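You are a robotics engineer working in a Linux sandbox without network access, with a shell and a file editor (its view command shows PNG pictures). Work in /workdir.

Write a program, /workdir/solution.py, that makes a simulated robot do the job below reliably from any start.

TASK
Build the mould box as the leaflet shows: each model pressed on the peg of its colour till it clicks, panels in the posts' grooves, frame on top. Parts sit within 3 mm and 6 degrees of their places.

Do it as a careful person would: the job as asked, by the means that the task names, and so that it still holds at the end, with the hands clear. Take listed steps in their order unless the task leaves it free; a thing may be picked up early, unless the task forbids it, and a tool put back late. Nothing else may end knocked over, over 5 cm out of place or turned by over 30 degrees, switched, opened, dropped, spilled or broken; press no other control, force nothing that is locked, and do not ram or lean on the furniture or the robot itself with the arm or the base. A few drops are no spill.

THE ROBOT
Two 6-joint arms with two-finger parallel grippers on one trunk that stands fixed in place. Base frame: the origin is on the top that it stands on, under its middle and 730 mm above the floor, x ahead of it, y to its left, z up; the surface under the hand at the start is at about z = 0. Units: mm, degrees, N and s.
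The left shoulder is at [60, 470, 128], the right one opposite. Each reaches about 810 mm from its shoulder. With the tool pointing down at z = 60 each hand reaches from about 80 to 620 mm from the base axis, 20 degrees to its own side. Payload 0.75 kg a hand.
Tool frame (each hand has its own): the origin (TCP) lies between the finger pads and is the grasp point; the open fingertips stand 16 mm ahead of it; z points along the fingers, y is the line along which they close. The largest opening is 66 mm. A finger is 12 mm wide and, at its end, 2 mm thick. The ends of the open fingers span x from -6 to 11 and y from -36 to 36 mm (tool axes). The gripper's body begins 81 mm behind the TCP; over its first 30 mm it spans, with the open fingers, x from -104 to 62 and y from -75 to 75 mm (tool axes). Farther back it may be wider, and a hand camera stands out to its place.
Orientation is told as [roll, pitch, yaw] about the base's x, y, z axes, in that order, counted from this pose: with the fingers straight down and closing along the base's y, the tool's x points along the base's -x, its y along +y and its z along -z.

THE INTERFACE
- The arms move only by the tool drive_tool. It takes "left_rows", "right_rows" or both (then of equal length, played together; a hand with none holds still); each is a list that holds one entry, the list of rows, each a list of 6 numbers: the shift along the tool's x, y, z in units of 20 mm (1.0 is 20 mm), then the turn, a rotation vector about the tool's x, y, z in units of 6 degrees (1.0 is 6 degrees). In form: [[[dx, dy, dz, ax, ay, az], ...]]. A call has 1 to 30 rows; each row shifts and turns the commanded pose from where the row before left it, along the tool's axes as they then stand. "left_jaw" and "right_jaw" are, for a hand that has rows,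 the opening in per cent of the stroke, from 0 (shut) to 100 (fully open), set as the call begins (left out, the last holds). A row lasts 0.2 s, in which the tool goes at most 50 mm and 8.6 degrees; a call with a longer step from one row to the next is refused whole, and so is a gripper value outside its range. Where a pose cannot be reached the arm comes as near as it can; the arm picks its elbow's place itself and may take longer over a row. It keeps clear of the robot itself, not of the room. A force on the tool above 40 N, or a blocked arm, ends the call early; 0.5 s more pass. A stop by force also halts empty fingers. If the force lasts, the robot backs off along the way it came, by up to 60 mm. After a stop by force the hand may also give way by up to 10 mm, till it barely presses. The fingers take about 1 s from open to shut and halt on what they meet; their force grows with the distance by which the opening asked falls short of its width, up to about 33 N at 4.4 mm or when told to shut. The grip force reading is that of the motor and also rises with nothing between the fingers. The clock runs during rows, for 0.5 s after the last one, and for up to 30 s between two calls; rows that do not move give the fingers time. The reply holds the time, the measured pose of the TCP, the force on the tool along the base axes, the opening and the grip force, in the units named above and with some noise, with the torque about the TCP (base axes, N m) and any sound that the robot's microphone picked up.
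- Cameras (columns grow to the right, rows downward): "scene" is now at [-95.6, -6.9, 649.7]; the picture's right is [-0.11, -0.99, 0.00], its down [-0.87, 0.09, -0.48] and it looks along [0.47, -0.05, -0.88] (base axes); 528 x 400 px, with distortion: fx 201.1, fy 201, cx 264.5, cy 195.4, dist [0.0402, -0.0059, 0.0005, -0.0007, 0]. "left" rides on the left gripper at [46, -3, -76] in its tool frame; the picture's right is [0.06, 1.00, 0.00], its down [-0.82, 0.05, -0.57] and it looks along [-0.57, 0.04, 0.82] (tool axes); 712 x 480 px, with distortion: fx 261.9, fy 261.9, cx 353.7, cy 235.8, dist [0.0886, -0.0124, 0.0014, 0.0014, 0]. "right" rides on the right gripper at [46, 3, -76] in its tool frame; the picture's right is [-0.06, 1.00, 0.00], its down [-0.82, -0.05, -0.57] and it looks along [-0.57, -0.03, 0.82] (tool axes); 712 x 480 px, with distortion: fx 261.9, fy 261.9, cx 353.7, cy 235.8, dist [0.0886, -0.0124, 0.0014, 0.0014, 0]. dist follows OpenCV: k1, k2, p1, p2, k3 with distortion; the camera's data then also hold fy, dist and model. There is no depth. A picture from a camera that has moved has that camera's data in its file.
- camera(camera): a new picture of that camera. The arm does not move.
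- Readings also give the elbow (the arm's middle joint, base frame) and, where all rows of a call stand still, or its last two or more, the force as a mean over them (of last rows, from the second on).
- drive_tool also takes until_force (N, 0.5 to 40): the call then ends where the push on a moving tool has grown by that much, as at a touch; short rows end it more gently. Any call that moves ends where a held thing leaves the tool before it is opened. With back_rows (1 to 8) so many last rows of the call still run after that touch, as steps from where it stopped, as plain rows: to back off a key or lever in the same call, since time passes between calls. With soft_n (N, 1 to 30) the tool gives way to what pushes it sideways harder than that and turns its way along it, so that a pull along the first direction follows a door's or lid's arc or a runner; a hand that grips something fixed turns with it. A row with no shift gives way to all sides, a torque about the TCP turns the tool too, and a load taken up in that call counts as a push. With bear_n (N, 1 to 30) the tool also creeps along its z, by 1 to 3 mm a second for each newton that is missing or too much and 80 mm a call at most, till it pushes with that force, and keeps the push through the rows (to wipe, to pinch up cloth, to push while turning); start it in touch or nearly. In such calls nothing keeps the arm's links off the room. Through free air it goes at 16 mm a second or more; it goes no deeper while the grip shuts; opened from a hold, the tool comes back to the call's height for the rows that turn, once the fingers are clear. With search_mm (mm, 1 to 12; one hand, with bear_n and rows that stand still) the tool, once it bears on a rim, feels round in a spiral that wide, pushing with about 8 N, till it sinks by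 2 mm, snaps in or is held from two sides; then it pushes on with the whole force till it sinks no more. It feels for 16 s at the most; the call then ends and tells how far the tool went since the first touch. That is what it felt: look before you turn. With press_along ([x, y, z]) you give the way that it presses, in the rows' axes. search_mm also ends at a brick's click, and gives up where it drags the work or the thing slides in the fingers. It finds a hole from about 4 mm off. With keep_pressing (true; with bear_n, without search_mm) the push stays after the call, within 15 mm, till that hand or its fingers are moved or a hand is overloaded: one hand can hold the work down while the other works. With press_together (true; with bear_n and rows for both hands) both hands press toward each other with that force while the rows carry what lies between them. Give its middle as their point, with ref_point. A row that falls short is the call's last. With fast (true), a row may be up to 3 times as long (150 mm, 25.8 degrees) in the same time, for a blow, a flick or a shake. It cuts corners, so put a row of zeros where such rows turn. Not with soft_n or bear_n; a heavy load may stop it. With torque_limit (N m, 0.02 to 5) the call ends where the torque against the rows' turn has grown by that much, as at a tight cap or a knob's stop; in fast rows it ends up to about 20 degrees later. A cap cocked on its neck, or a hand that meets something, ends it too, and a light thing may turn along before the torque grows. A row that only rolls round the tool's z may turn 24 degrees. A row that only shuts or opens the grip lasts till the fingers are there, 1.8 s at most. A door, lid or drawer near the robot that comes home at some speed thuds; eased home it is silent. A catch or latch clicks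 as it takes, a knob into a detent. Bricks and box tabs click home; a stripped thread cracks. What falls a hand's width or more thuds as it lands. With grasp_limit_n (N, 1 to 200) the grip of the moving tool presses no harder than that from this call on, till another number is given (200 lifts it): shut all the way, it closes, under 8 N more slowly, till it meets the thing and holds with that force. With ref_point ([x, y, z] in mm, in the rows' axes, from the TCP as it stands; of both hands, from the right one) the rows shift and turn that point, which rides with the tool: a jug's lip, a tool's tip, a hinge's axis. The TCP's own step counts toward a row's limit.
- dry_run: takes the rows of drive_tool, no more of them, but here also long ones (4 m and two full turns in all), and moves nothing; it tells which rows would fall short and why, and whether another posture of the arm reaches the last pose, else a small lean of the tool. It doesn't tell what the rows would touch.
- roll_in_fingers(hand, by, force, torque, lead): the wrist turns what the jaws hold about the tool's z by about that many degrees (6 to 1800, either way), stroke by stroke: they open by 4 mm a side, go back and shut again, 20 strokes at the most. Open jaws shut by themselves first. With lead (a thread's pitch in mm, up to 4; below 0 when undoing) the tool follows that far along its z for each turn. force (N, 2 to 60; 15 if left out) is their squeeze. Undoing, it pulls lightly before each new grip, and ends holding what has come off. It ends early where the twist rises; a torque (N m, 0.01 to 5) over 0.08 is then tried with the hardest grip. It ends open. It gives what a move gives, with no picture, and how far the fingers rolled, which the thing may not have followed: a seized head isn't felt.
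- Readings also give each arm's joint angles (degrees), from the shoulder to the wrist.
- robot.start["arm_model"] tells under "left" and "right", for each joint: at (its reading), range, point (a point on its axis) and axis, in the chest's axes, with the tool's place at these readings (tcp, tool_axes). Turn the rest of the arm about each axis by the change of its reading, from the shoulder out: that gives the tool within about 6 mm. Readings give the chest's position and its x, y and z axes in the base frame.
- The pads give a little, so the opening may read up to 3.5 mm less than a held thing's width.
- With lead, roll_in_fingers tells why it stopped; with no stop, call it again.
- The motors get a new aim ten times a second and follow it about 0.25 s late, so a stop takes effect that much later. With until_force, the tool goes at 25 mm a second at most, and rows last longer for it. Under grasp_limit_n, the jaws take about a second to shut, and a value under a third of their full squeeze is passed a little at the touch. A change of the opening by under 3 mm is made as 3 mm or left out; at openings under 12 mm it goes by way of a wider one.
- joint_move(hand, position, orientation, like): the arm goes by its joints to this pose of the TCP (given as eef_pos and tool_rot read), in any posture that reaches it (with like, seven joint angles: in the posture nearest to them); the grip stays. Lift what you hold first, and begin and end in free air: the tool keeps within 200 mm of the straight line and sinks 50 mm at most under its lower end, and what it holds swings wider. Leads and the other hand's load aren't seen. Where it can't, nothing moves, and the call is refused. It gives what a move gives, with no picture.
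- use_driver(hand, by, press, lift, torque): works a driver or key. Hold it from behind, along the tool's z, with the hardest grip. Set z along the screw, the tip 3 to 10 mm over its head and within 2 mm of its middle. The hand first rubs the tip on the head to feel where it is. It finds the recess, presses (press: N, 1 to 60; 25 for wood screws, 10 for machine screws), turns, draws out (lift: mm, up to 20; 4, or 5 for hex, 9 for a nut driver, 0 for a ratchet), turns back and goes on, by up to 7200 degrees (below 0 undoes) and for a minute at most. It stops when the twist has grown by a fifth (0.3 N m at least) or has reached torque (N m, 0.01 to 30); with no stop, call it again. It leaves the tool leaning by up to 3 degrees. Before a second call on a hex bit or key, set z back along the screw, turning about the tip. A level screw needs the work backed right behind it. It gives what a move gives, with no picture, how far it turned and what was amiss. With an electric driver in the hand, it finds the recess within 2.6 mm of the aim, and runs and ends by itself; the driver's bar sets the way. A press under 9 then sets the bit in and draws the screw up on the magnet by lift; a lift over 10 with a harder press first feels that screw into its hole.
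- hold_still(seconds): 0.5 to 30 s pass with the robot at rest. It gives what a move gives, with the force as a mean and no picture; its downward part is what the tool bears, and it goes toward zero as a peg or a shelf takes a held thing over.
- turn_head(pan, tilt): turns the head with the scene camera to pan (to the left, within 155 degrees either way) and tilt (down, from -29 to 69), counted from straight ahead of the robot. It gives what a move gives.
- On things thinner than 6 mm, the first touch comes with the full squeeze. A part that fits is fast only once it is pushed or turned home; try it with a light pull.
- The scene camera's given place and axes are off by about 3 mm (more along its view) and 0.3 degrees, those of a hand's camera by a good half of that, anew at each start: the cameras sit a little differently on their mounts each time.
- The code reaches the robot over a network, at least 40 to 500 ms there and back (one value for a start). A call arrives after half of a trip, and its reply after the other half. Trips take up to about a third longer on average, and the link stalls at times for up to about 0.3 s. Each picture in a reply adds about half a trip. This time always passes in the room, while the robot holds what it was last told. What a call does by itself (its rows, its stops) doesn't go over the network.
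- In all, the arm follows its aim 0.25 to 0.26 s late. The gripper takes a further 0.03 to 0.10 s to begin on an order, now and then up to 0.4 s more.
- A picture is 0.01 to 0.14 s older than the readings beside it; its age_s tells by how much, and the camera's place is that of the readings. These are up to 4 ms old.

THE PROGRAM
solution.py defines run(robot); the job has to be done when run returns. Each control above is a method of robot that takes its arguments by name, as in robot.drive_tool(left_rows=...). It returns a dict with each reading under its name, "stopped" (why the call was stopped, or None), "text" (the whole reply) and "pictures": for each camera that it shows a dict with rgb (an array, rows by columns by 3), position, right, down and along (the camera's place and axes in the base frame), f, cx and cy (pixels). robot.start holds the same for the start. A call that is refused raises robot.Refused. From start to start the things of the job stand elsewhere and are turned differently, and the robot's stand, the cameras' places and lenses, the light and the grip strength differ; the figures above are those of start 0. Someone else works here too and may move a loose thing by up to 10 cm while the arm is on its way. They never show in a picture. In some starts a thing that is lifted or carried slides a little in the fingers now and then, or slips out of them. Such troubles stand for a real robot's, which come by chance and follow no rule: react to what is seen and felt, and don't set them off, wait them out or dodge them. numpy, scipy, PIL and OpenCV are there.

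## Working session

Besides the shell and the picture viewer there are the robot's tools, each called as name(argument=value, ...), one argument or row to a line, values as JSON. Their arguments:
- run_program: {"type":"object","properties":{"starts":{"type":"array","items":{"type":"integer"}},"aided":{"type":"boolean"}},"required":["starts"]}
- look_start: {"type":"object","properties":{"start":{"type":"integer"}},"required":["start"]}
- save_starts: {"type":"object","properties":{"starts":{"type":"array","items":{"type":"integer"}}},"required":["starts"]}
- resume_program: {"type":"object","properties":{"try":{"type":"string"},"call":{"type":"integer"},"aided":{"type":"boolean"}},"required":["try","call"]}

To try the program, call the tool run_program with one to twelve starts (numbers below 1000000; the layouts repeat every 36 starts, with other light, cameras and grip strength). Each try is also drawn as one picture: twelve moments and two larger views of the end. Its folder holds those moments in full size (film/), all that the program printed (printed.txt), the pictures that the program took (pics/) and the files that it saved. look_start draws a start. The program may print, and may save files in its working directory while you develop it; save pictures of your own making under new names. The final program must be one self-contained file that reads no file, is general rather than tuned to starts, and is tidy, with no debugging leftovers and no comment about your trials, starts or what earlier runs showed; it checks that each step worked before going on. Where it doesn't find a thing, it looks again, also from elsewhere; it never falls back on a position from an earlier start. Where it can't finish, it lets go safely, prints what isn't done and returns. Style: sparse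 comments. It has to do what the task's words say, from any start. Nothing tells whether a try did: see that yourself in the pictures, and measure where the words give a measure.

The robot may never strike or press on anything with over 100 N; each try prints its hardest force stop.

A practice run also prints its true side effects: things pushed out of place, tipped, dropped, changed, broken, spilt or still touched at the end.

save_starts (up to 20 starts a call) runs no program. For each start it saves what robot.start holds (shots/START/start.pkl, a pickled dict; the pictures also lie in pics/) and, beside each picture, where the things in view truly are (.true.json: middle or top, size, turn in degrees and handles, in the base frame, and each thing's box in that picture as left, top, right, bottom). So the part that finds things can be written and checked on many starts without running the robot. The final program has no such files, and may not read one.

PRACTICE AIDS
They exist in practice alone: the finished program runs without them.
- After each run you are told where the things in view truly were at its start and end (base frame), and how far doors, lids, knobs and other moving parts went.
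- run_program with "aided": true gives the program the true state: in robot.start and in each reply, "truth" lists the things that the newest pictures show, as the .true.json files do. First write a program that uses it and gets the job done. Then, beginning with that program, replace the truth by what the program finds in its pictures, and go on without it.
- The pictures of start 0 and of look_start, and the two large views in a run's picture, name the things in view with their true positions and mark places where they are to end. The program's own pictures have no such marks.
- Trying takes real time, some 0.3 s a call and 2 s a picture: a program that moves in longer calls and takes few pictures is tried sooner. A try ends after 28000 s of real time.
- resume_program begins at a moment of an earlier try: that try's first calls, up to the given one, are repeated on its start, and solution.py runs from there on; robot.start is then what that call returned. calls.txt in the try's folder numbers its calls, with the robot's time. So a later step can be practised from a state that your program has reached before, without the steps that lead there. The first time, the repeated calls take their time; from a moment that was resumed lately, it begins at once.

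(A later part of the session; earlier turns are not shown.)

```bash
cd /workdir && cat src/d_view.py src/g_job.py
```

```text
# ---------------------------------------------------------------- pictures

OPPONENT = np.array([[0.577, 0.577, 0.577], [0.707, -0.707, 0], [0.408, 0.408, -0.816]], np.float32)
# middle hue, its spread, least saturation
HUES = {"red": (2, 10, 0.4), "orange": (19, 7, 0.52), "yellow": (49, 9, 0.38), "blue": (203, 20, 0.28), "purple": (265, 25, 0.22)}


def camera_pose(picture):
    R = np.c_[picture["right"], picture["down"], picture["along"]]
    return pose(Rotation.from_matrix(R).as_matrix(), picture["position"])


def white_of(picture):
    pixels = cv2.blur(picture["rgb"].astype(np.float32), (5, 5)).reshape(-1, 3)[::7]
    pale = pixels[pixels.min(1) >= 0.75 * pixels.max(1)]
    low, high = np.percentile(pale.sum(1), [70, 92])
    return pale[(pale.sum(1) >= low) & (pale.sum(1) <= high)].mean(0)


def sample(image, pixels):
    return cv2.remap(image, pixels.astype(np.float32), None, cv2.INTER_LINEAR, borderMode=cv2.BORDER_REPLICATE)


class View:
    """One picture, its camera's pose T, and the things known to stand in the way: (owner, shape, pose)."""

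    def __init__(self, picture, T, white):
        self.T, self.blockers = T, []
        self.f = np.array([picture["f"], picture["fy"]])
        self.c = np.array([picture["cx"], picture["cy"]])
        self.dist = np.array(picture["dist"], float)
        self.load((picture["rgb"] * 160.0 / white).astype(np.float32))

    def load(self, rgb):
        self.rgb = cv2.GaussianBlur(rgb, (0, 0), 0.7)
        self.image = self.rgb @ OPPONENT.T
        self.size = np.array(rgb.shape[1::-1])
        self.grain = 1.0 + 1.6 * np.median(norm(np.diff(self.image, axis=1), axis=2))
        self.ridges = {}

    def coarse(self):
        small = copy.copy(self)
        small.f, small.c = self.f / 4, (self.c - 1.5) / 4
        small.load(cv2.resize(self.rgb, None, fx=0.25, fy=0.25, interpolation=cv2.INTER_AREA))
        return small

    def counted_from(self, frame):
        other, back = copy.copy(self), inv(frame)
        other.T, other.blockers = back @ self.T, [(owner, shape, back @ T) for owner, shape, T in self.blockers]
        return other

    def project(self, points):
        p = (points - self.T[:3, 3]) @ self.T[:3, :3]
        depth = np.maximum(p[..., 2], 1e-3)
        x, y = p[..., 0] / depth, p[..., 1] / depth
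        r = np.minimum(x * x + y * y, 4)
        k1, k2, p1, p2, k3 = self.dist
        return np.stack([x * k + 2 * p1 * x * y + p2 * (r + 2 * x * x),
                         y * k + p1 * (r + 2 * y * y) + 2 * p2 * x * y], -1) * self.f + self.c

    def scale(self, point):
        """Millimetres per pixel."""
        return max((point - self.T[:3, 3]) @ self.T[:3, 2], 20.0) / self.f[0]

    def sees(self, points, but=()):
        uv = self.project(points)
        seen = ((uv > 3) & (uv < self.size - 4)).all(1)
        for owner, shape, T in self.blockers:
            if seen.any() and owner not in but:
                back = inv(T)
                seen[seen] = ~shape.hides(apply(back, self.T[:3, 3]), apply(back, points[seen]), 0.6)
        return seen

    def likeness(self, colour):
        hue, saturation, value = cv2.split(cv2.cvtColor(self.rgb / 160, cv2.COLOR_RGB2HSV))
        if colour == "dark":
            return np.clip((0.62 - value) / 0.16, 0, 1) * np.clip((0.34 - saturation) / 0.1, 0, 1)
        middle, spread, least = HUES[colour]
        near = np.clip(1.7 - abs((hue - middle + 180) % 360 - 180) / spread, 0, 1)
        return near * np.clip((saturation - least) / 0.15 + 0.5, 0, 1) * (value > 0.12)

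    def tint(self, colour, points):
        return sample(self.likeness(colour), self.project(points)[None])[0]

    def cover(self, hulls, balls=()):
        """The part of the picture that these convex pieces and balls take up."""
        mask = np.zeros(self.rgb.shape[:2], np.uint8)
        for hull in hulls:
            uv = self.project(hull[(hull - self.T[:3, 3]) @ self.T[:3, 2] > 8])
            if len(uv) > 2:
                cv2.fillConvexPoly(mask, cv2.convexHull(np.clip(uv, -5000, 5000).round().astype(np.int32)), 1)
        for *centre, r in balls:
            uv = np.clip(self.project(np.array(centre)), -5000, 5000)
            cv2.circle(mask, (int(uv[0]), int(uv[1])), int(1.1 * r / self.scale(np.array(centre))), 1, -1)
        return cv2.dilate(mask, np.ones((3, 3), np.uint8), iterations=int(self.f[0] / 120)) > 0

    def spots(self, colour, radius, heights, area, covered):
        """Places (x, y) in the area where a patch of that colour and about that radius stands out, best first."""
        cell, rim = 3, 30
        x, y = np.meshgrid(np.arange(area[0] - rim, area[1] + rim, cell), np.arange(area[2] - rim, area[3] + rim, cell))
        like = np.pad((self.likeness(colour) * ~covered)[1:-1, 1:-1], 1)
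        top = np.mean([sample(like, self.project(np.stack([x, y, np.full(x.shape, z)], -1))) for z in heights], 0)
        score = cv2.GaussianBlur(top, (0, 0), 0.6 * radius / cell) - cv2.GaussianBlur(top, (0, 0), 1.7 * radius / cell)
        width = 2 * int(1.5 * radius / cell) + 1
        peaks = (score >= cv2.dilate(score, np.ones((width, width), np.uint8))) & (score > 0.015)
        peaks &= (x >= area[0]) & (x <= area[1]) & (y >= area[2]) & (y <= area[3])
        return sorted(zip(score[peaks], np.c_[x[peaks], y[peaks]]), key=lambda entry: -entry[0])

    def edges(self, shape, T, but=()):
        """The shape's visible edge points (own frame), with their pixels, normals and lengths in the picture."""
        found = shape.edges(apply(inv(T), self.T[:3, 3]))
        found = found[self.sees(apply(T, found[:, :3]), but)]
        uv = self.project(apply(T, found[:, :3]))
        along = self.project(apply(T, found[:, :3] + 0.1 * found[:, 3:])) - uv
        length = norm(along, axis=1) + 1e-9
        return found[:, :3], uv, along[:, ::-1] * [1, -1] / length[:, None], np.minimum(10 * length, 12)

    def nearest_edges(self, uv, normal, reach, grey):
        """Distance along each normal to the likeliest edge, and its strength over the grain."""
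        t = np.arange(-reach - 1, reach + 1.01, 0.5)
        across = uv[:, None] + normal[:, None] * t[:, None]
        side = (normal[:, ::-1] * [1, -1])[:, None]
        profile = sum(sample(self.image, across + k * side) for k in (-1, 0, 1)) * np.array([grey, 1, 1]) / 3
        slope, t = norm(profile[:, 2:] - profile[:, :-2], axis=2), t[1:-1]
        peak = (slope[:, 1:-1] >= slope[:, :-2]) & (slope[:, 1:-1] > slope[:, 2:])
        capped = np.minimum(slope[:, 1:-1], 4 * self.grain) + 0.15 * slope[:, 1:-1]
        i = np.argmax(capped * peak * np.exp(-0.5 * (t[1:-1] / (0.7 * reach)) ** 2), 1) + 1
        row = np.arange(len(i))
        a, b, c = slope[row, i - 1], slope[row, i], slope[row, i + 1]
        fine = np.clip(0.25 * (c - a) / np.maximum(2 * b - a - c, 1e-6), -0.25, 0.25)
        return t[i] + fine, b * peak[row, i - 1] / self.grain

    def ridge(self, grey):
        """Edge strength for eight directions, for trying many poses at once."""
        if grey not in self.ridges:
            image = self.image * np.array([grey, 1, 1], np.float32)
            gx, gy = (cv2.Sobel(image, -1, i, 1 - i) / 8 for i in (1, 0))
            xx, xy, yy = (gx * gx).sum(2), (gx * gy).sum(2), (gy * gy).sum(2)
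            maps = []
            for a in np.arange(8) * np.pi / 8:
                aligned = (xx - yy) * np.cos(2 * a) + 2 * xy * np.sin(2 * a)
                maps.append(cv2.GaussianBlur(aligned / (xx + yy + 2 * self.grain ** 2), (0, 0), 0.7))
            self.ridges[grey] = np.array(maps, np.float32)
        return self.ridges[grey]

    def support(self, shape, uv, normal):
        way = np.round(np.arctan2(normal[:, 1], normal[:, 0]) * 8 / np.pi).astype(int) % 8
        at = np.clip(np.round(uv).astype(int), 0, self.size - 1)
        return self.ridge(shape.grey)[way, at[..., 1], at[..., 0]]


class Fit:
    """A pose, the share of the expected edges that the pictures show there, and their length in pixels."""

    def __init__(self, T, share=0.0, length=0.0, spread=None):
        self.T, self.share, self.length, self.spread = T, share, length, spread
        self.evidence = (share - 0.3) * length


def best_of(fits):
    return max(fits, key=lambda found: found.evidence if found.length else -np.inf, default=Fit(np.eye(4)))


def fit(views, shape, T, slack, but=(), prior=None, reaches=(4, 2.5, 1.5, 1.5)):
    """Lays the shape's edges on the pictures'. slack: the spread of the pose about prior, per world axis."""
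    prior, weight = T if prior is None else prior, 1 / np.array(slack, float) ** 2
    for reach in reaches:
        terms = []
        for view in views:
            points, uv, normal, length = view.edges(shape, T, but)
            if len(points):
                miss, strength = view.nearest_edges(uv, normal, reach, shape.grey)
                world = apply(T, points)
                moves = [np.tile(e, (len(world), 1)) for e in np.eye(3)]
                moves += [np.cross(np.radians(e), world - T[:3, 3]) for e in np.eye(3)]
                J = [((view.project(world + 0.01 * m) - uv) * normal).sum(1) * 100 for m in moves]
                terms.append(np.c_[np.array(J).T, miss, strength, length])
        if sum(map(len, terms)) < 8:
            return Fit(T)
        terms = np.vstack(terms)
        J, (miss, strength, length) = terms[:, :6], terms[:, 6:].T
        trust = np.clip((strength - 0.7) / 2.5, 0, 1) * length / (4 + length.sum() / 400)
        d, back = np.zeros(6), change(T, prior)
        for width in reach * np.array([0.7, 0.45, 0.3, 0.25, 0.25]):
            w = trust / (1 + ((miss - J @ d) / width) ** 2)
            spread = inv(J.T @ (J * w[:, None]) + np.diag(weight))
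            d = spread @ (J.T @ (w * miss) + weight * back)
        T = nudge(T, d)
        met = np.clip(strength - 0.6, 0, 1) * np.exp(-((miss - J @ d) / 0.9) ** 2)
    return Fit(T, met @ length / length.sum(), length.sum(), spread)


def search(view, shape, poses, span, but=(), axes=(0, 1)):
    """Slides each of the poses along the two axes by up to span; returns the best place of each, best first."""
    step = 1.4 * view.scale(poses[0][:3, 3])
    steps = np.arange(-int(span / step), int(span / step) + 1) * step
    grid = np.array(list(itertools.product(steps, steps))) @ np.eye(3)[list(axes)]
    ranked = []
    for T in poses:
        points, uv, normal, length = view.edges(shape, T, but)
        if len(points) >= 12:
            skip = int(2 * len(points) / min(length.sum(), 400)) + 1
            pixels = view.project(apply(T, points[::skip]) + grid[:, None])
            score = view.support(shape, pixels, normal[::skip]) @ length[::skip] * skip
            ranked.append((score.max(), shift(*grid[score.argmax()]) @ T))
    return [T for _, T in sorted(ranked, key=lambda entry: -entry[0])]


def track(view, shape, poses, span, slack, but=(), axes=(0, 1)):
    """The best fit near any of the poses; a thing that is large in the picture is first sought in a coarse copy."""
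    large = shape.radius > 90 * view.scale(apply(poses[0], shape.middle))
    first, fits = view.coarse() if large else view, []
    for prior in search(first, shape, poses, span, but, axes)[:3]:
        T = fit([first], shape, prior, slack, but).T if large else prior
        fits.append(fit([view], shape, T, slack, but, prior))
    return best_of(fits)


# ---------------------------------------------------------------- knowing where things are

AREA = (-50, 570, -500, 455)
SURE, FAIR = 0.55, 0.42  # shares of a shape's edges that a picture has to show
RESTING = (15, 15, 1.2, 0.6, 0.6, 15)
UNCALIBRATED = (20, 20, 15, 4, 4, 6)
HELD = (2, 1.2, 2, 1.5, 3, 1.5)
OWN_BULK = [corners_of(piece) for piece in PLINTHS + MAST]


class Lost(Trouble):
    """A thing isn't where it was last seen."""


class Thing:
    """A thing on the table, or on its holder: the base, the slotted block or an arm."""

    def __init__(self, kind, T, holder=None):
        self.kind, self.seat, self.studied, self.gripped = kind, None, False, 0.0
        self.put(T, holder)

    def put(self, T, holder=None):
        self.holder, self.local = holder, T if holder is None else inv(holder.T) @ T

    @property
    def T(self):
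        return self.local if self.holder is None else self.holder.T @ self.local

    @property
    def middle(self):
        return apply(self.T, self.kind.shape.middle)


def aligned(kind, T, like):
    """Of the poses that look the same as T, the one nearest to like."""
    poses = T @ (kind.same if len(kind.shape.lines) else rz(np.arange(360)))
    return poses[np.einsum("kij,ij,i->k", poses[:, :3, :3], like[:3, :3], [1, 1, 20]).argmax()]


def about(point, turned):
    return shift(*point) @ turned @ shift(*-point)


class Table:
    """The things on the table, as far as the cameras have shown them."""

    def __init__(self, robot):
        self.robot, self.things, self.phantoms = robot, [], []
        self.whites = {name: white_of(picture) for name, picture in robot.start["pictures"].items()}
        self.arms = [Arm(robot, "right"), Arm(robot, "left")]

    def of_kind(self, kind):
        return [thing for thing in self.things if thing.kind is kind]

    @property
    def base(self):
        return self.of_kind(BASE)[0]

    def assembly(self, thing):
        """The shape of the thing with all that sits on it, and those things."""
        riders = [other for other in self.things if other.holder is thing]
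        if not riders:
            return thing.kind.shape, [thing]
        return Group([(thing.kind.shape, np.eye(4))] + [(other.kind.shape, other.local) for other in riders]), [thing] + riders

    def picture(self, camera):
        return self.robot.camera(camera=camera)["pictures"][camera]

    def furnish(self, view, arms):
        view.blockers = [(arm, finger_shape(arm.width), arm.T) for arm in arms]
        view.blockers += [(thing, thing.kind.shape, thing.T) for thing in self.things]
        return view

    def overview(self):
        picture = self.picture("scene")
        return self.furnish(View(picture, camera_pose(picture), self.whites["scene"]), self.arms)

    def look(self, arm):
        picture = self.picture(arm.side)
        return self.furnish(View(picture, arm.T @ arm.mount, self.whites[arm.side]), [arm])

    def covered(self, view, but):
        """What of the picture is taken up by the robot and by other known things."""
        hulls = [apply(T, hull) for owner, shape, T in view.blockers if owner not in but for hull in shape.hulls]
        balls = []
        for arm in self.arms:
            balls += [*np.c_[arm_balls(arm.sign, arm.q)], *np.c_[apply(arm.T, BODY[:, :3]), BODY[:, 3]]]
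        ahead = [ball for ball in balls if (ball[:3] - view.T[:3, 3]) @ view.T[:3, 2] > 2.5 * ball[3] + 40]
        return view.cover(hulls + OWN_BULK, ahead)

    def candidates(self, view, kind, but, area=AREA):
        return view.spots(*kind.patch, area, self.covered(view, but))

    def locate(self, view, thing, place, rests, slack=RESTING):
        """The best fit of the thing lying about that place, turned any way."""
        shape, but = self.assembly(thing)
        size = norm(thing.kind.shape.high[:2]) if thing.kind in (BASE, RACK, FRAME, LONG, SHORT) else 18
        step = np.clip(170 * view.scale(np.r_[place, 20]) / size, 4, 12)
        poses = [shift(*place) @ rz(a) @ rest for rest in rests for a in np.arange(0, 360, step)]
        found = track(view, shape, poses, 6 + 0.3 * thing.kind.patch[1], slack, but)
        twins = [about(apply(found.T, shape.middle), rz(a)) @ found.T for a in (90, 180, 270)]
        found = best_of([found] + [track(view, shape, [T], 3, slack, but) for T in twins if found.length])
        if thing.kind is BASE:
            red, yellow = (view.tint(c, apply(found.T, [(x, y, 2) for x in (-38, 38) for y in (-6, 6)])) for c in ("red", "yellow"))
            if (red - yellow) @ [1, 1, -1, -1] < 0:
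                found.T = found.T @ rz(180)
        return found

    def seek(self, view, thing, span=9, slack=RESTING):
        """The thing in a hand's picture: where it was, or else anywhere near."""
        (shape, but), kind, found = self.assembly(thing), thing.kind, Fit(thing.T)
        if thing.studied:
            poses = [about(thing.middle, rz(a)) @ thing.T for a in (0, -3, 3, -6, 6)]
            found = track(view, shape, poses, span, slack, but)
        x, y, _ = thing.middle
        for rests in (kind.rests[:1], kind.rests[1:]):
            if found.share < SURE and rests and thing.holder is None:
                area = max(x - 140, AREA[0]), min(x + 140, AREA[1]), max(y - 140, AREA[2]), min(y + 140, AREA[3])
                places = [place for score, place in self.candidates(view, kind, but, area)[:3] if score > 0.06]
                if kind is POST:
                    others = [other.middle[:2] for other in self.of_kind(POST) if other is not thing]
                    places = [place for place in places if all(norm(place - other) > 20 for other in others)]
                    places = sorted(places, key=lambda place: norm(place - (x, y)))[:2]
                found = best_of([found] + [self.locate(view, thing, place, rests, slack) for place in places])
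        show(view, kind.name, shape, found, but)  # DBG
        if found.share < FAIR:
            raise Lost(f"the {kind.name} isn't where it was")
        found.T = aligned(kind, found.T, thing.T)
        return found

    def sight(self, view, thing):
        """Brings the thing's pose up to date; tells how far off that was."""
        holder, before = thing.holder, thing.T
        if holder:
            self.sight(view, holder)
            before = thing.T
            found = fit([view], thing.kind.shape, before, (1.5, 1.5, 0.7, 1, 1, 1), [thing])
            show(view, thing.kind.name, thing.kind.shape, found, [thing])  # DBG
            thing.put(found.T if found.share > FAIR else before, holder)
        else:
            thing.put(self.seek(view, thing).T)
        thing.studied = True
        return change(before, thing.T)

    def survey_large(self, view, kind):
        known = self.of_kind(kind)
        if known and known[0].holder:
            return
        thing = known[0] if known else Thing(kind, shift(x=-900))
        if not known:
            self.things += [thing] + [Thing(panel, thing.T @ T, thing) for panel, T in SLOTS if kind is RACK]
        shape, but = self.assembly(thing)
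        if kind is LEAFLET:
            found = track(view, shape, [shift(480, -40) @ rz(a) for a in range(-9, 10, 3)], 180, RESTING, self.things)
        else:
            places = [place for _, place in self.candidates(view, kind, but)[:3]]
            found = best_of(self.locate(view, thing, place, kind.rests) for place in places)
        show(view, kind.name, shape, found, but)  # DBG
        if found.share < 0.3:
            if not known:
                self.things = [other for other in self.things if other not in but]
        elif not known or norm(change(thing.T, aligned(kind, found.T, thing.T))) > 9:
            thing.put(levelled(found.T, kind.rests[0][2, 3]))
            thing.studied = True

    def survey_small(self, view, kind):
        loose = [thing for thing in self.of_kind(kind) if thing.holder is None]
        wanted = len(kind.seats) - len(self.of_kind(kind)) + len(loose)
        places = [place for score, place in self.candidates(view, kind, loose)
                  if score > 0.03 and all(norm(place - other) > 15 for other in self.phantoms)][:wanted]
        note("spots", kind.name, [(round(float(s), 2), p) for s, p in self.candidates(view, kind, loose)[:wanted + 2]])  # DBG
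        for thing in loose:
            near = [place for place in places if norm(place - thing.middle[:2]) < 16]
            if near:
                places = [place for place in places if place is not near[0]]
            else:
                self.things.remove(thing)
        self.things += [Thing(kind, shift(*place) @ kind.rests[0]) for place in places]

    def survey(self):
        view = self.overview()
        for kind in (LEAFLET, BASE, RACK, FRAME):
            self.survey_large(self.furnish(view, self.arms), kind)
        for kind in MODELS + [POST, LONG, SHORT]:
            self.survey_small(self.furnish(view, self.arms), kind)
        check(self)  # DBG

    def bulk(self, but=None):
        pieces = [piece for thing in self.things if thing is not but for piece in moved(thing.T, thing.kind.bulk)]
        if not self.of_kind(LEAFLET):
            pieces += [box(-100, 600, -500, 500, 0, 80)] + moved(shift(435) @ ry(26.5), [box(0, 200, -300, 400, 0, 310)])
        return MAST + SURROUNDINGS + pieces

    def space(self, arm, but=None):
        parked = box(190, 410, 385 * arm.sign, 555 * arm.sign, 200, 480)
        return Space(arm.sign, self.bulk(but or arm.held) + [parked])

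    def free_spots(self, thing):
        """Places to set the thing down on the way, with a penalty for each."""
        kind, random = thing.kind, np.random.default_rng(len(self.phantoms))
        cells = np.array([(x, y, 20.0) for x in range(90, 480, 40) for y in range(-320, 330, 40)])
        gaps = Bulk(self.bulk(thing) + PLINTHS).gap(cells[:, None], norm(kind.shape.high[None, :2], axis=1))
        rests = [rz(a) @ kind.rests[0] for a in range(0, 360 // min(len(kind.same), 2) if kind not in MODELS else 360, 45)]
        aim = (thing.middle[:2] + self.base.middle[:2]) / 2
        spots = [(norm(cell[:2] - aim) / 300 + (40 - gap) / 30 + 0.3 * random.random(), shift(*cell[:2]) @ rest)
                 for cell, gap in zip(cells, gaps) if gap > 22 for rest in rests + [np.eye(4)] * (kind in MODELS)]
        return sorted(spots, key=lambda spot: spot[0])[:150]
```

```bash
cd /workdir && cat src/e_plan.py; cat dev/tail.py dev/build.py dev/lg.sh
```

```text
# ---------------------------------------------------------------- planning

RELAY = 4.0  # the cost of setting a part down on the way
BACKED = shift(z=-32)  # where the hand stands for its last look before a grip


class Trouble(Exception):
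    """A step didn't come out as it should."""


class Bulk:
    def __init__(self, pieces):
        T = np.array([piece[0] for piece in pieces])
        self.axes, self.centre = T[:, :3, :3], T[:, :3, 3]
        self.half, self.round = np.array([piece[1] for piece in pieces]), np.array([piece[2] for piece in pieces])
        self.extent = np.einsum("kij,kj->ki", abs(self.axes), self.half + self.round[:, None] * [1, 1, 0])

    def gap(self, centres, radii):
        """The least distance from each set of balls, as far as it is under 40 mm."""
        low, high = centres.min((0, 1)) - radii.max() - 40, centres.max((0, 1)) + radii.max() + 40
        k = ((self.centre + self.extent > low) & (self.centre - self.extent < high)).all(1)
        if not k.any():
            return np.full(len(centres), 40.0)
        out = abs((centres.reshape(-1, 3) - self.centre[k, None]) @ self.axes[k]) - self.half[k, None]
        side = np.hypot(np.maximum(out[..., 0], 0), np.maximum(out[..., 1], 0)) - self.round[k, None]
        side += np.minimum(out[..., :2].max(-1), 0)
        d = np.hypot(np.maximum(side, 0), np.maximum(out[..., 2], 0)) + np.minimum(np.maximum(side, out[..., 2]), 0)
        return np.minimum((d.min(0).reshape(centres.shape[:2]) - radii).min(1), 40)


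def line(sign, A, B):
    """Joint angles along the straight way from A to B."""
    d = change(A, B)
    n = int(max(norm(d[:3]) / 8, norm(d[3:]) / 3)) + 1
    return inverse(sign, np.array([nudge(A, d * t) for t in np.linspace(0, 1, n + 1)]))


def lifted(T, heights):
    raised = np.repeat(T[None], len(heights), 0)
    raised[:, 2, 3] += heights
    return raised


class Space:
    """The room that one arm has among the given bulk."""

    def __init__(self, sign, bulk):
        self.sign = sign
        self.round_hand, self.round_arm = Bulk(bulk + PLINTHS), Bulk(bulk)
        self.fingers = {}

    def room(self, q, opening, load=None):
        """Per posture, the gap to the nearest thing and the gap to the table."""
        if opening not in self.fingers:
            self.fingers[opening] = np.vstack([finger_balls(opening), BODY])
        balls = self.fingers[opening] if load is None else np.vstack([self.fingers[opening], load])
        T = forward(self.sign, q)
        hand, (arm, radii) = apply(T, balls[:, :3]), arm_balls(self.sign, q)
        own = norm(apply(T, BODY[::2, :3])[:, :, None] - arm[:, None, :5], axis=-1) - radii[:5] - BODY[::2, 3:]
        gap = np.min([self.round_hand.gap(hand, balls[:, 3]), self.round_arm.gap(arm[:, 1:], radii[1:]), own.min((1, 2))], 0)
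        return gap, (hand[..., 2] - balls[:, 3]).min(1)

    def rate(self, T, opening, lift, need=1.0):
        """Per tool pose, the cost of working there and leaving it; infinite where that can't be done."""
        ways = [shift(z=height) @ T for height in np.linspace(0, lift, 4)] + [T @ BACKED]
        q = inverse(self.sign, np.stack(ways, 1))
        spare, cost = within_limits(q).min(1), np.full(len(T), np.inf)
        good = (spare > 0) & (T[:, 2, 2] < -0.45) & (abs(T[:, 2, 1]) < 0.3)
        if good.any():
            gap, height = (value.reshape(-1, 5).min(1) for value in self.room(q[good].reshape(-1, 6), opening))
            lean, roll = np.degrees(np.arccos(np.minimum(-T[good, 2, 2], 1))), np.degrees(np.arcsin(T[good, 2, 1]))
            sums = (lean / 50) ** 2 + (roll / 12) ** 2 + 3 * np.maximum(0, 1 - (gap - need) / 12) ** 2
            cost[good] = np.where((gap > need) & (height > 0.3), sums + np.maximum(0, 1 - spare[good] / 12) ** 2, np.inf)
        return cost

    def above(self, T, opening, load):
        """The pose straight over T from which to travel."""
        heights = np.linspace(0, np.clip(185 - T[2, 3], 0, 150), 12)
        column = lifted(T, heights)
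        q = inverse(self.sign, column)
        gap = self.room(q, opening)[0]
        good = (within_limits(q) > -2) & (gap >= min(gap[0], 10) - 3)
        good[0] = True
        return column[len(good) - 1 if good.all() else good.argmin() - 1]

    def route(self, a, b, opening, load):
        """Postures to pass, from a to b, that keep the arm and its load clear."""
        at_ends = np.minimum(*self.room(np.array([a, b]), opening, load)) - 2
        ends = forward(self.sign, np.array([a, b]))[:, :3, 3]

        def free(p, q, margin):
            path = np.linspace(p, q, int((abs(q - p) * [1, 1, 1, 0.4, 0.4, 0.3]).max() / 2) + 3)
            away = norm(forward(self.sign, path)[:, None, :3, 3] - ends, axis=-1)
            return (np.minimum(*self.room(path, opening, load)) >= np.minimum(margin, (at_ends + away / 5).min(1))).all()

        random = np.random.default_rng(0)
        for margin in (24, 14):
            if free(a, b, margin):
                return [a, b]
            for spread in np.linspace(0.25, 1.5, 120):
                shares = [0.5] if random.random() < 0.5 else [0.1, 0.9]
                step = spread * ([0, -14, 0, 0, 0, 0] + random.normal(size=(len(shares), 6)) * [6, 12, 16, 15, 15, 40])
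                stops = [a, *np.clip(a + np.outer(shares, b - a) + step, *LIMITS.T), b]
                if all(free(p, q, margin) for p, q in zip(stops, stops[1:])):
                    return stops
        raise Trouble("no free way for the arm")

    def viewpoints(self, target, distance, leans=(0, 20, 35), need=15):
        """Tool poses that show the target above the fingers, with their costs and postures."""
        poses = np.array([shift(*target) @ rz(way) @ ry(lean) @ rz(yaw - way) @ DOWN @ shift(-8, 0, -distance)
                          for lean in leans for way in range(0, 360 if lean else 1, 45) for yaw in range(0, 360, 30)])
        q = inverse(self.sign, poses)
        keep = within_limits(q) > 4
        if keep.any():
            keep[keep] = np.minimum(*self.room(q[keep], 66)) > need
        return poses[keep], q[keep]


class Carry:
    """One move of a part by one arm: the grip (in the part's own frame) and where the part goes."""

    def __init__(self, cost, sign, grip, hold, goal, seat=None):
        self.cost, self.sign, self.grip, self.hold, self.goal, self.seat = cost, sign, grip, hold, goal, seat


class Planner:
    """Finds how to bring a part to one of its seats, by way of a free place on the table if need be.

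    Its tables tell, per arm and grip, the cost of having the part somewhere and the tool's pose there."""

    def __init__(self, kind, spaces):
        self.kind, self.spaces = kind, spaces
        self.holds = kind.same[None] @ np.array([grip.T for grip in kind.grips])[:, None]
        self.own_cost = np.array([grip.cost for grip in kind.grips]) / 2

    def table(self, T, lift, wanted=True):
        tools = T @ self.holds
        costs = np.full((2, *tools.shape[:2]), np.inf)
        for space, cost, rows in zip(self.spaces, costs, np.broadcast_to(wanted, costs.shape[:2])):
            for opening in {grip.opening for grip in self.kind.grips}:
                some = rows & [grip.opening == opening for grip in self.kind.grips]
                cost[some] = space.rate(tools[some].reshape(-1, 4, 4), opening, lift).reshape(-1, tools.shape[1])
        return costs.min(2) + self.own_cost, tools[np.arange(len(tools)), costs.argmin(2)]

    def holding(self, sign, T, tool):
        """The table for a part at T that this arm's tool already holds."""
        tools, costs = T @ self.holds, np.full((2, len(self.holds)), np.inf)
        apart = norm((tools - tool)[..., :3, :] * [40, 40, 40, 0.3], axis=(2, 3))
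        costs[[space.sign for space in self.spaces].index(sign), apart.min(1).argmin()] = 0
        return costs, np.array([tools[np.arange(len(tools)), apart.argmin(1)]] * 2)

    def plan(self, T, source, seats, spots):
        """source: the table for taking hold; seats: the free ones by number; spots: places on the table with penalties."""
        def carry(table, extra, seat=None):
            costs = source[0] + table[0] + extra
            at = np.unravel_index(costs.argmin(), costs.shape)
            hold = inv(T) @ source[1][at]
            return Carry(costs[at], self.spaces[at[0]].sign, self.kind.grips[at[1]], hold, table[1][at] @ inv(hold), seat)

        ends = {number: self.table(seat, self.kind.entry + 22) for number, seat in seats.items()}
        best = min((carry(table, 0, number) for number, table in ends.items()), key=lambda found: found.cost)
        start, end = source[0], np.min([costs for costs, _ in ends.values()], 0)
        wanted, idle = (start < start.min() + 2.5) | (end < end.min() + 2.5), 0
        for penalty, spot in spots:
            if not RELAY + penalty + start.min() + end.min() < best.cost - 0.3 or idle > 40 and best.cost < 2.5 * RELAY:
                break
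            there = self.table(spot, 40, wanted)
            found = carry(there, RELAY + penalty + min((there[0] + end).min(), end.min() + 2 * RELAY))
            best, idle = (found, 0) if found.cost < best.cost - 0.1 else (best, idle + 1)
        return best


# ======== development only
import os as _os, threading as _th, pickle as _pk, time as _tm, traceback as _tb
np.set_printoptions(precision=2, suppress=True, linewidth=200)
_S = dict(t=0.0, n=0, pic=0, truth=None, fails=0, log=None, shown=0)


def _fmt(a):
    if isinstance(a, float):
        return f"{a:.2f}"
    if isinstance(a, (list, tuple)):
        return "[" + ", ".join(map(_fmt, a)) + "]"
    return str(a)


def note(*a):
    if _S["log"] is None:
        _S["log"] = open("log.txt", "w")
    _S["log"].write(f"{_S['n']:4d} {_S['t']:6.1f} " + " ".join(map(_fmt, a)) + "\n")
    _S["log"].flush()


def trace(arm, reply, n):
    extra = [l for l in reply["text"].split("\n") if not any(l.startswith(k) for k in ("time", "left_", "right_", "left joints", "right joints", "chest", "head"))]
    note("   .", arm.side[0], n, arm.T[:3, 3].round(1), "F", arm.force, "w", arm.width, reply["stopped"] or "", *extra)


def lags(arm, lag, way, steps, free, posture):
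    _pk.dump((arm.sign, _S["n"], arm.reading, lag, way, steps.sum(0), steps[-1], free, posture - arm.q, arm.bias.copy(), arm.play.copy(), arm.force), _S.setdefault("lags", None) or _S.__setitem__("lags", open("lags.pkl", "wb")) or _S["lags"])
    _S["lags"].flush()
    note("   . short", posture - arm.q, "way", way.astype(int), "cart", change(arm.T, forward(arm.sign, posture)))


def show(view, name, shape, found, but, *more):
    _S["shown"] += 1
    note("fit", _S["shown"], name, found.share, round(found.length), found.T[:3, 3], *more)
    uv = view.edges(shape, found.T, but)[1] if found.length else np.zeros((0, 2))
    _pk.dump((_S["n"], _S["cam"], name, found.share, uv), open(f"fit{_S['shown']:03d}.pkl", "wb"))


def check(job):
    names = {"base": "mould base", "post": "corner post", "frame": "tie frame", "long panel": "long side panel", "short panel": "short side panel", "leaflet": "mould box leaflet"}
    out = []
    for thing in job.things:
        true = [t for t in _S["truth"] or [] if t["name"] in (names.get(thing.kind.name, thing.kind.name), "model " + thing.kind.name)]
        d = min([norm(np.array(t["centre"][:2]) - thing.middle[:2]) for t in true], default=-1)
        out.append(f"{thing.kind.name}{thing.middle.round()}{heading(thing.T[:3, 0]):.0f}:{d:.0f}")
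    note("world", *out)


class _Stop(Exception):
    pass


_KINDS = {k.name: k for k in MODELS + [BASE, POST, FRAME, LEAFLET, LONG, SHORT, RACK]}


class _Saver(_pk.Pickler):
    def persistent_id(self, o):
        if isinstance(o, Kind):
            return "kind:" + o.name
        if isinstance(o, _Spy):
            return "robot"
        if isinstance(o, type) and o in (Job, Arm, Thing):
            return "class:" + o.__name__

    def reducer_override(self, o):
        if isinstance(o, (Job, Arm, Thing)):
            return object.__new__, (type(o),), o.__dict__
        return NotImplemented


def _load(robot):
    class Loader(_pk.Unpickler):
        def persistent_load(self, key):
            return robot if key == "robot" else _KINDS[key[5:]] if key.startswith("kind") else globals()[key[6:]]
    path, n = RESUME.split(":")
    _S["n"] = int(n)
    job = Loader(open(f"/workdir/runs/{path}/state{n}.pkl", "rb")).load()
    job.robot = robot
    return job


def resumed(job):
    return RESUME is not None


def checkpoint(job, kind):
    note("==", kind.name)
    with open(f"state{_S['n']}.pkl", "wb") as f:
        _Saver(f).dump(job)
    if kind.name == STOP_AT:
        raise _Stop


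def failed(job, trouble):
    note("!! TROUBLE", type(trouble).__name__, trouble)
    _S["fails"] += 1
    if _S["fails"] >= MAX_FAILS:
        raise _Stop


class _Spy:
    def __init__(self, robot):
        self.robot, self.start, self.Refused = robot, robot.start, robot.Refused
        self.file = open("replies.pkl", "wb")
        _pk.dump(dict(robot.start), self.file)

    def __getattr__(self, name):
        def call(**k):
            reply = getattr(self.robot, name)(**k)
            _S["n"] += 1
            _S["t"] = reply.get("time", _S["t"])
            if name == "camera":
                _S["cam"] = k["camera"]
                _S["truth"] = reply.get("truth")
            light = dict(reply)
            light["pictures"] = {c: {**p, "rgb": None} for c, p in reply.get("pictures", {}).items()}
            _pk.dump((name, k, light), self.file)
            self.file.flush()
            return reply
        return call


_run = run


def run(robot):
    def bite():
        print("WATCHDOG", flush=True)
        _os._exit(3)
    timer = _th.Timer(WATCHDOG, bite)
    timer.daemon = True
    timer.start()
    began = _tm.time()
    try:
        _load(_Spy(robot)).build() if RESUME else _run(_Spy(robot))
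    except _Stop:
        print("stopped early")
    except Exception:
        note(_tb.format_exc())
        print(_tb.format_exc()[-700:])
    print("calls", _S["n"], "sim", _S["t"], "real", round(_tm.time() - began), "cpu", round(_tm.process_time()))
import sys,glob
# build.py final | build.py KEY=VALUE ...
text=''.join(open(f).read().rstrip('\n')+'\n\n\n' for f in sorted(glob.glob('/workdir/src/*.py'))).rstrip('\n')+'\n'
if sys.argv[1:]==['final']:
    text=''.join(l for l in text.splitlines(True) if not l.rstrip().endswith('# DBG')).replace('          self.prepare()','        self.prepare()')
else:
    o=dict(RESUME='None',SKIP='None',STOP_AT='None',MAX_FAILS='6',WATCHDOG='2400'); o.update(a.split('=') for a in sys.argv[1:])
    text+=open('/workdir/dev/tail.py').read()+''.join(f'{k} = {v if v.isdigit() or v=="None" else repr(v)}\n' for k,v in o.items())
open('/workdir/solution.py','w').write(text); compile(text,'solution.py','exec'); print(len(text.splitlines()),'lines')
#!/bin/bash
# lg.sh RUN [from [to]] : brief log
awk -v a=${2:-42} -v b=${3:-99999} '$1>=a && $1<=b' /workdir/runs/$1/log.txt | grep -v '   \. ' | grep -v 'fit [0-9]* base' | grep -v ' spots ' | sed -e 's/  */ /g' -e 's/\[ /[/g' -e 's/ False//' | cut -c1-${W:-130}
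```

View /workdir/start0/pics/000_scene.png

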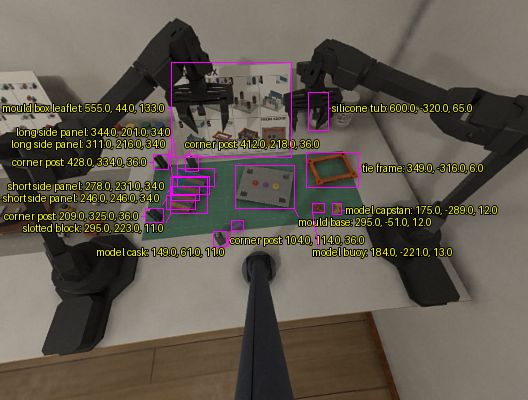

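```bash
cd /workdir && ls runs/017_start2 | grep -v '^fit\|^state' ; W=120 dev/lg.sh 017_start2 | grep -v 'calibration\|world' | head -130
```

```text
calls.txt
film
film.png
lags.pkl
log.txt
pics
printed.txt
replies.pkl
solution.py
 42 145.0 fit 18 slotted block 0.78 2539 [374.86 168.32 0.19]
 42 145.0 == cask
 46 159.2 fit 19 cask 0.74 259 [140.47 -261.73 7.79]
 46 159.2 plan cask 1.28 1 0 [316.49 -37.89 15.41] lean 34.08 45.00
 48 166.6 fit 20 cask 0.67 326 [140.3 -262.52 6.46]
 53 175.3 gripped 22.30 24.20 [-0.3 -0.24 0.33 0.22 -0.48 0.01]
 56 184.8 fit 21 held cask 0.72 350 [18.74 0.11 23.84] [-0.12 0.16 0. 0.07 0.71 -0.07]
 56 184.8 line up [1.23 2.05 17.79 -0.09 0.84 0.79]
 58 187.4 fit 23 held cask 0.66 346 [18.49 0.06 24.26] [-0.28 -0.11 0.46 -0.07 0.09 0.08]
 58 187.4 line up [-0.59 -0.26 -0.14 -0.02 2.72 -1.33]
 58 187.4 == cask
 59 192.3 rubbed 1.20 1.54 [0.57 0.73 5.46 -1. 0.96 3.11] [0.7 2.4 -0.1]
 60 197.9 rubbed 1.80 3.31 [0.79 0.5 3.69 -0.48 2.1 2.94] [1. 2.2 -1.6]
 61 199.7 rubbed 2.40 5.55 [0.65 0.2 1.45 -1.1 2.78 4.23] [0.6 -1.4 -1.3]
 62 201.4 lowered [0.36 0.4 1.35 -0.54 2.87 3.65] [-1.4 -2. 1.3]
 63 201.4 fit 25 held cask 0.57 344 [18.22 0.06 24.57] [-0.23 0.01 0.27 0.01 -0.12 -0.01]
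 63 201.4 seen [1.25 0.67 1.34 -0.44 2.64 3.65]
 64 203.6 bear 5 [0.76 0.19 1.04 -0.8 2.44 4.11] [-0.1 -0.4 4.9]
 65 205.1 bear 10 [0.07 0.22 -0.12 -0.88 2.56 4.33] [0.9 2.6 6.8] True
 67 206.7 fit 27 held cask 0.61 284 [17.88 0.03 24.81] [0.3 -0. -0.22 0.04 -1.48 -0.04]
 67 206.7 seen [0.88 0.37 0.04 -0.36 1.11 4.34]
 70 210.5 fit 30 seated cask 0.51 368 [315.32 -39.56 15.67] [-0.23 -0.17 0.22 0.24 -0.97 0. ]
 70 210.5 == buoy
 73 218.4 fit 31 buoy 0.70 403 [161.09 -325.13 12.51]
 73 218.4 plan buoy 2.12 1 0 [280. -52.82 16. ] lean 45.02 45.00
 76 229.2 fit 32 buoy 0.58 469 [160.2 -325.3 13.36]
 80 236.4 gripped 23.50 25.60 [0.18 0.47 0.16 0.72 -0.78 -0.11]
 84 250.6 fit 33 held buoy 0.49 645 [-4.76 0.11 22.95] [-2.29 0.2 1.49 0.21 16.23 0.15]
 84 250.6 line up [5.1 1.7 19.74 6.18 -15.12 -0.45]
 89 261.7 fit 35 held buoy 0.47 644 [-4.8 0.09 23.08] [-0.12 0.01 0.11 0.09 0.2 0.05]
 89 261.7 line up [-0.98 0.62 0.07 3.81 -6.03 7.08]
 94 272.1 fit 37 held buoy 0.48 644 [-4.8 0.07 23.1 ] [-0.03 0.02 0.02 0.09 0.09 0.05]
 94 272.1 line up [-0.57 0.58 0.06 3.88 -5.41 8.12]
 94 272.1 == buoy
 95 278.4 rubbed 1.20 -0.50 [0.09 1.75 9.96 8. -0.89 3.35] [-0.9 0.6 3.3]
 96 284.2 rubbed 1.80 -0.50 [0.55 2.26 9.87 8.09 -2.64 6.93] [-1.5 -3.3 -0.3]
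 98 292.4 rubbed 2.40 -0.50 [0.74 2.35 10.04 5.6 -5.74 15.14] [0.6 -1. 0.8]
 99 298.4 rubbed 1.60 -0.50 [0.53 2.35 9.45 7.82 -4.08 13.97] [1.4 0.9 2. ]
 101 306.2 rubbed 2.00 -0.50 [0.91 2.11 9.69 6.22 -5.6 19.95] [0. 0.9 1.4]
 103 307.7 fit 39 held buoy 0.50 645 [-4.73 0.04 23.02] [0.06 0.01 -0.08 0.1 -0. 0.05]
 103 307.7 line up [1.1 1.44 1.45 6.4 -5.5 19.88]
 108 321.4 fit 41 held buoy 0.48 645 [-4.68 0.01 23.05] [-0.04 -0.01 0.01 0.05 0.25 0.03]
 108 321.4 line up [0.31 0.06 1.24 5.79 -5.52 20.52]
 113 334.9 fit 43 held buoy 0.50 646 [-4.67 0. 22.99] [0.06 0.02 -0.06 0.05 -0.12 0.02]
 113 334.9 line up [-0.42 -0.26 0.35 5.59 -4.79 22.34]
 113 334.9 == buoy
 114 342.0 rubbed 1.20 -0.50 [1.45 2.01 9.7 5.56 -5.48 22.98] [1.7 4. 3. ]
 116 349.9 rubbed 1.80 -0.50 [1.18 1.37 9.93 8.17 -4.14 21.13] [2.1 -1.2 1.4]
 118 358.9 rubbed 2.40 1.31 [1.36 1.2 5.69 6.38 -4.94 24.84] [2.2 3. -1.4]
 119 365.5 rubbed 1.60 2.50 [0.31 -0.11 4.5 6.22 -4.11 25.62] [1.2 5. -0.2]
 120 368.7 rubbed 2.00 3.08 [-0.08 0.54 3.92 7.83 -3.97 26.28] [1.2 1.2 2.4]
 122 370.5 fit 45 held buoy 0.47 650 [-4.24 -0.01 22.59] [0.26 0.09 -0.43 0.22 0.41 0.11]
 122 370.5 line up [3.3 2.21 1.97 8.7 -4.78 25.72]
 127 386.1 fit 47 held buoy 0.50 649 [-4.2 -0.08 22.7 ] [-0.04 0.02 0.1 0.2 0.22 0.1 ]
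 127 386.1 line up [-0.23 0.47 0.32 7.15 -5.35 28.15]
 132 401.3 fit 49 held buoy 0.50 649 [-4.16 -0.14 22.78] [-0.05 -0.02 0.06 0.1 0.22 0.05]
 132 401.3 line up [1.16 -0.23 0.62 3.67 -2.66 23.26]
 132 401.3 == buoy
 133 408.8 rubbed 1.20 -0.50 [2.03 2.26 8.87 4.32 -2.39 23.04] [1.9 4. 0.3]
 134 415.6 rubbed 1.80 0.56 [0.91 0.52 6.44 4.48 -2.44 23.5 ] [0.9 2.6 -1.8]
 136 424.9 rubbed 2.40 2.04 [-0.27 -0.06 4.96 4.33 -3.23 25.21] [-0.1 1.6 1.3]
 137 428.1 rubbed 1.60 2.91 [-0.17 -0.18 4.09 5.57 -3.26 25.67] [-1.1 -1.3 3.9]
 138 431.3 rubbed 2.00 2.68 [0.01 -0.01 4.32 7.12 -3.51 26.15] [-2.2 -2.9 4. ]
 139 432.9 !! TROUBLE Trouble the buoy won't enter its seat
 139 432.9 == buoy
 139 432.9 plan buoy 0.75 1 0 [278.64 -55.64 16. ] lean 27.48 20.00
 142 445.6 fit 51 held buoy 0.55 655 [-4.01 -0.17 22.76] [0.1 0.01 -0.03 0.08 0.13 0.04]
 142 445.6 line up [1.79 1.44 19.48 0.47 0.65 -0.23]
 144 449.6 fit 53 held buoy 0.55 649 [-3.94 -0.22 22.76] [-0.02 0.07 -0.02 0.28 0.22 0.14]
 144 449.6 line up [-0.86 -0.17 0.52 -0.11 0.43 -1.9 ]
 144 449.6 == buoy
 145 455.6 rubbed 1.20 -0.50 [-0.06 0.43 11.07 0.72 0.16 -2.25] [-3.3 -3.6 1.6]
 146 461.3 rubbed 1.80 -0.50 [0.16 0.72 11.11 1.51 0.06 -2.41] [5.9 5.3 7.2]
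 148 469.0 rubbed 2.40 -0.50 [0.51 0.81 11.16 2.39 -0.1 -2.55] [-2.2 -3.5 1.6]
 149 474.2 rubbed 1.60 -0.50 [0.69 0.16 11.12 3. -0.08 -3.02] [-0.8 -3.1 5. ]
 150 480.5 rubbed 2.00 -0.50 [0.58 0.19 11.18 3.81 -0.1 -3.15] [-2. -2.4 2.7]
 152 482.1 fit 55 held buoy 0.54 649 [-3.97 -0.24 22.79] [-0.01 -0.05 0.04 -0.05 -0.07 -0.03]
 152 482.1 line up [-0.33 0.68 4.37 4.05 0.31 -2.67]
 155 487.4 fit 57 held buoy 0.53 656 [-3.88 -0.27 22.65] [0.07 0.03 -0.14 0.14 0.04 0.07]
 155 487.4 line up [-0.51 0.34 2.11 0.96 -2.31 -5.63]
 155 487.4 == buoy
 156 494.0 rubbed 1.20 -0.50 [0.63 0.82 11.09 1.9 -2.62 -5.78] [-1.4 -2.9 2.3]
 157 499.8 rubbed 1.80 -0.50 [1.86 1.97 11.76 2.88 -2.8 -6.17] [-4.7 -5.7 -1.4]
 159 507.8 rubbed 2.40 -0.50 [1.35 2.67 11.56 3.71 -2.86 -6.58] [0.3 -0.4 1.4]
 160 513.2 rubbed 1.60 -0.50 [1.59 2.29 11.5 4.45 -2.81 -6.77] [3.3 3.4 3.2]
 161 519.7 rubbed 2.00 -0.50 [2.11 2.4 11.54 5.34 -2.78 -6.95] [2.6 3.4 3.6]
 163 521.2 fit 59 held buoy 0.55 656 [-3.91 -0.27 22.7 ] [-0.01 -0.02 0.05 -0.06 -0.04 -0.03]
 163 521.2 line up [1.75 2.46 6.39 5.21 -2.5 -6.54]
 165 525.0 fit 61 held buoy 0.53 650 [-3.93 -0.27 22.67] [0. 0.04 -0.03 0.12 -0.05 0.06]
 165 525.0 line up [-0.39 -0.1 2.81 0.26 0.38 -7.5 ]
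 165 525.0 == buoy
 166 531.3 rubbed 1.20 -0.50 [-0.3 1.25 11.1 1.27 0.17 -7.84] [3.2 3.5 6. ]
 167 537.2 rubbed 1.80 -0.50 [0.07 0.63 11.21 1.84 0.01 -7.76] [-4.5 -5.6 0.9]
 169 545.1 rubbed 2.40 -0.50 [0.58 0.63 11.34 2.51 -0.08 -8.03] [-4.9 -7. 1.1]
 170 550.5 rubbed 1.60 -0.50 [0.48 0.85 11.3 3.3 -0.15 -8.26] [-1. -1.1 3.1]
 171 556.9 rubbed 2.00 -0.50 [0.13 0.95 11.21 3.98 -0.08 -8.47] [-5.1 -7.2 1.5]
 172 558.4 !! TROUBLE Trouble the buoy won't enter its seat
 172 558.4 == buoy
 172 558.4 plan buoy 0.75 1 0 [276.52 -57.65 16. ] lean 19.07 20.00
 174 563.7 fit 63 held buoy 0.55 650 [-3.93 -0.31 22.68] [-0.04 -0.03 0.01 0.01 0.09 0.01]
 174 563.7 line up [-0.8 -0.2 18.32 0.37 0.8 0.26]
 176 567.4 fit 65 held buoy 0.54 655 [-3.94 -0.33 22.72] [-0.03 0.03 0.04 0.1 0.04 0.05]
 176 567.4 line up [-0.94 0.23 0.68 -0.29 1.63 0.61]
 176 567.4 == buoy
 177 573.7 rubbed 1.20 -0.50 [-0.58 0.83 10.47 0.46 1.42 0.54] [4.8 6.1 8.4]
 178 579.4 rubbed 1.80 -0.50 [-0.49 0.89 10.56 1.15 1.16 0.52] [-0.9 -1.8 3. ]
 180 587.1 rubbed 2.40 -0.50 [0.67 0.27 10.83 1.78 0.84 0.3 ] [-1.8 -3.4 3.4]
 181 592.3 rubbed 1.60 -0.50 [0.64 -0.34 10.75 2.42 0.66 0.07] [-2.5 -4.8 2.1]
 182 598.5 rubbed 2.00 -0.50 [0.68 0.06 10.74 3.28 0.68 -0.47] [6.9 6. 9.7]
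 184 600.2 fit 67 held buoy 0.54 650 [-3.89 -0.32 22.67] [0.03 -0.01 -0.06 -0.03 0.06 -0.01]
 184 600.2 line up [0.66 0.32 5.02 3.33 0.89 -0.02]
 186 603.7 fit 69 held buoy 0.55 651 [-3.82 -0.31 22.6 ] [0.03 0. -0.07 -0.01 0.1 -0.01]
 186 603.7 line up [-0.42 -0.24 1.74 0.91 -1.98 0.37]
 186 603.7 == buoy
 187 610.6 rubbed 1.20 -0.50 [-0.33 0.78 10.86 1.91 -2.34 -0.17] [0.5 0.5 2.2]
 188 616.2 rubbed 1.80 -0.50 [-0.41 0.87 10.88 2.48 -2.58 -0.56] [-0.5 -3.4 3.4]
 190 624.0 rubbed 2.40 -0.50 [0.26 0.26 10.99 3.13 -2.93 -0.76] [1.4 0.5 4. ]
 191 629.2 rubbed 1.60 -0.50 [0.62 2.18 11.79 4.13 -3.3 -1.02] [-3.4 -4.6 0. ]
 192 635.6 rubbed 2.00 -0.50 [0.82 2.22 11.47 4.85 -3.48 -1.26] [-2.2 -2.2 2.6]
 194 637.2 fit 71 held buoy 0.52 651 [-3.83 -0.3 22.6 ] [0.02 -0. 0. -0.03 -0.08 -0.02]
 194 637.2 line up [0.28 1.65 4.78 4.72 -3.25 -0.84]
 199 646.7 fit 73 held buoy 0.54 657 [-3.82 -0.35 22.57] [0. 0.03 -0.03 0.17 0.03 0.08]
 199 646.7 line up [-1.14 0.33 0.5 1.41 -0.24 -11.24]
 199 646.7 == buoy
 200 653.0 rubbed 1.20 -0.50 [-0.2 1.28 10.76 2.16 -0.65 -11.63] [-5.3 -5.6 1.5]
 201 659.1 rubbed 1.80 -0.50 [-0.02 0.96 10.81 2.56 -0.89 -11.98] [-0.9 -2.3 4. ]
 203 667.5 rubbed 2.40 -0.50 [-0.08 2.24 11. 3.33 -1.37 -12.24] [-0.4 0.1 2.9]
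 204 673.3 rubbed 1.60 -0.50 [0.47 0.65 11.07 3.59 -1.71 -12.47] [-3.4 -4.7 1.4]
 205 680.2 rubbed 2.00 -0.50 [0.8 0.52 11.13 4.36 -1.86 -12.99] [-0.5 -1.5 2.2]
 206 681.9 !! TROUBLE Trouble the buoy won't enter its seat
```

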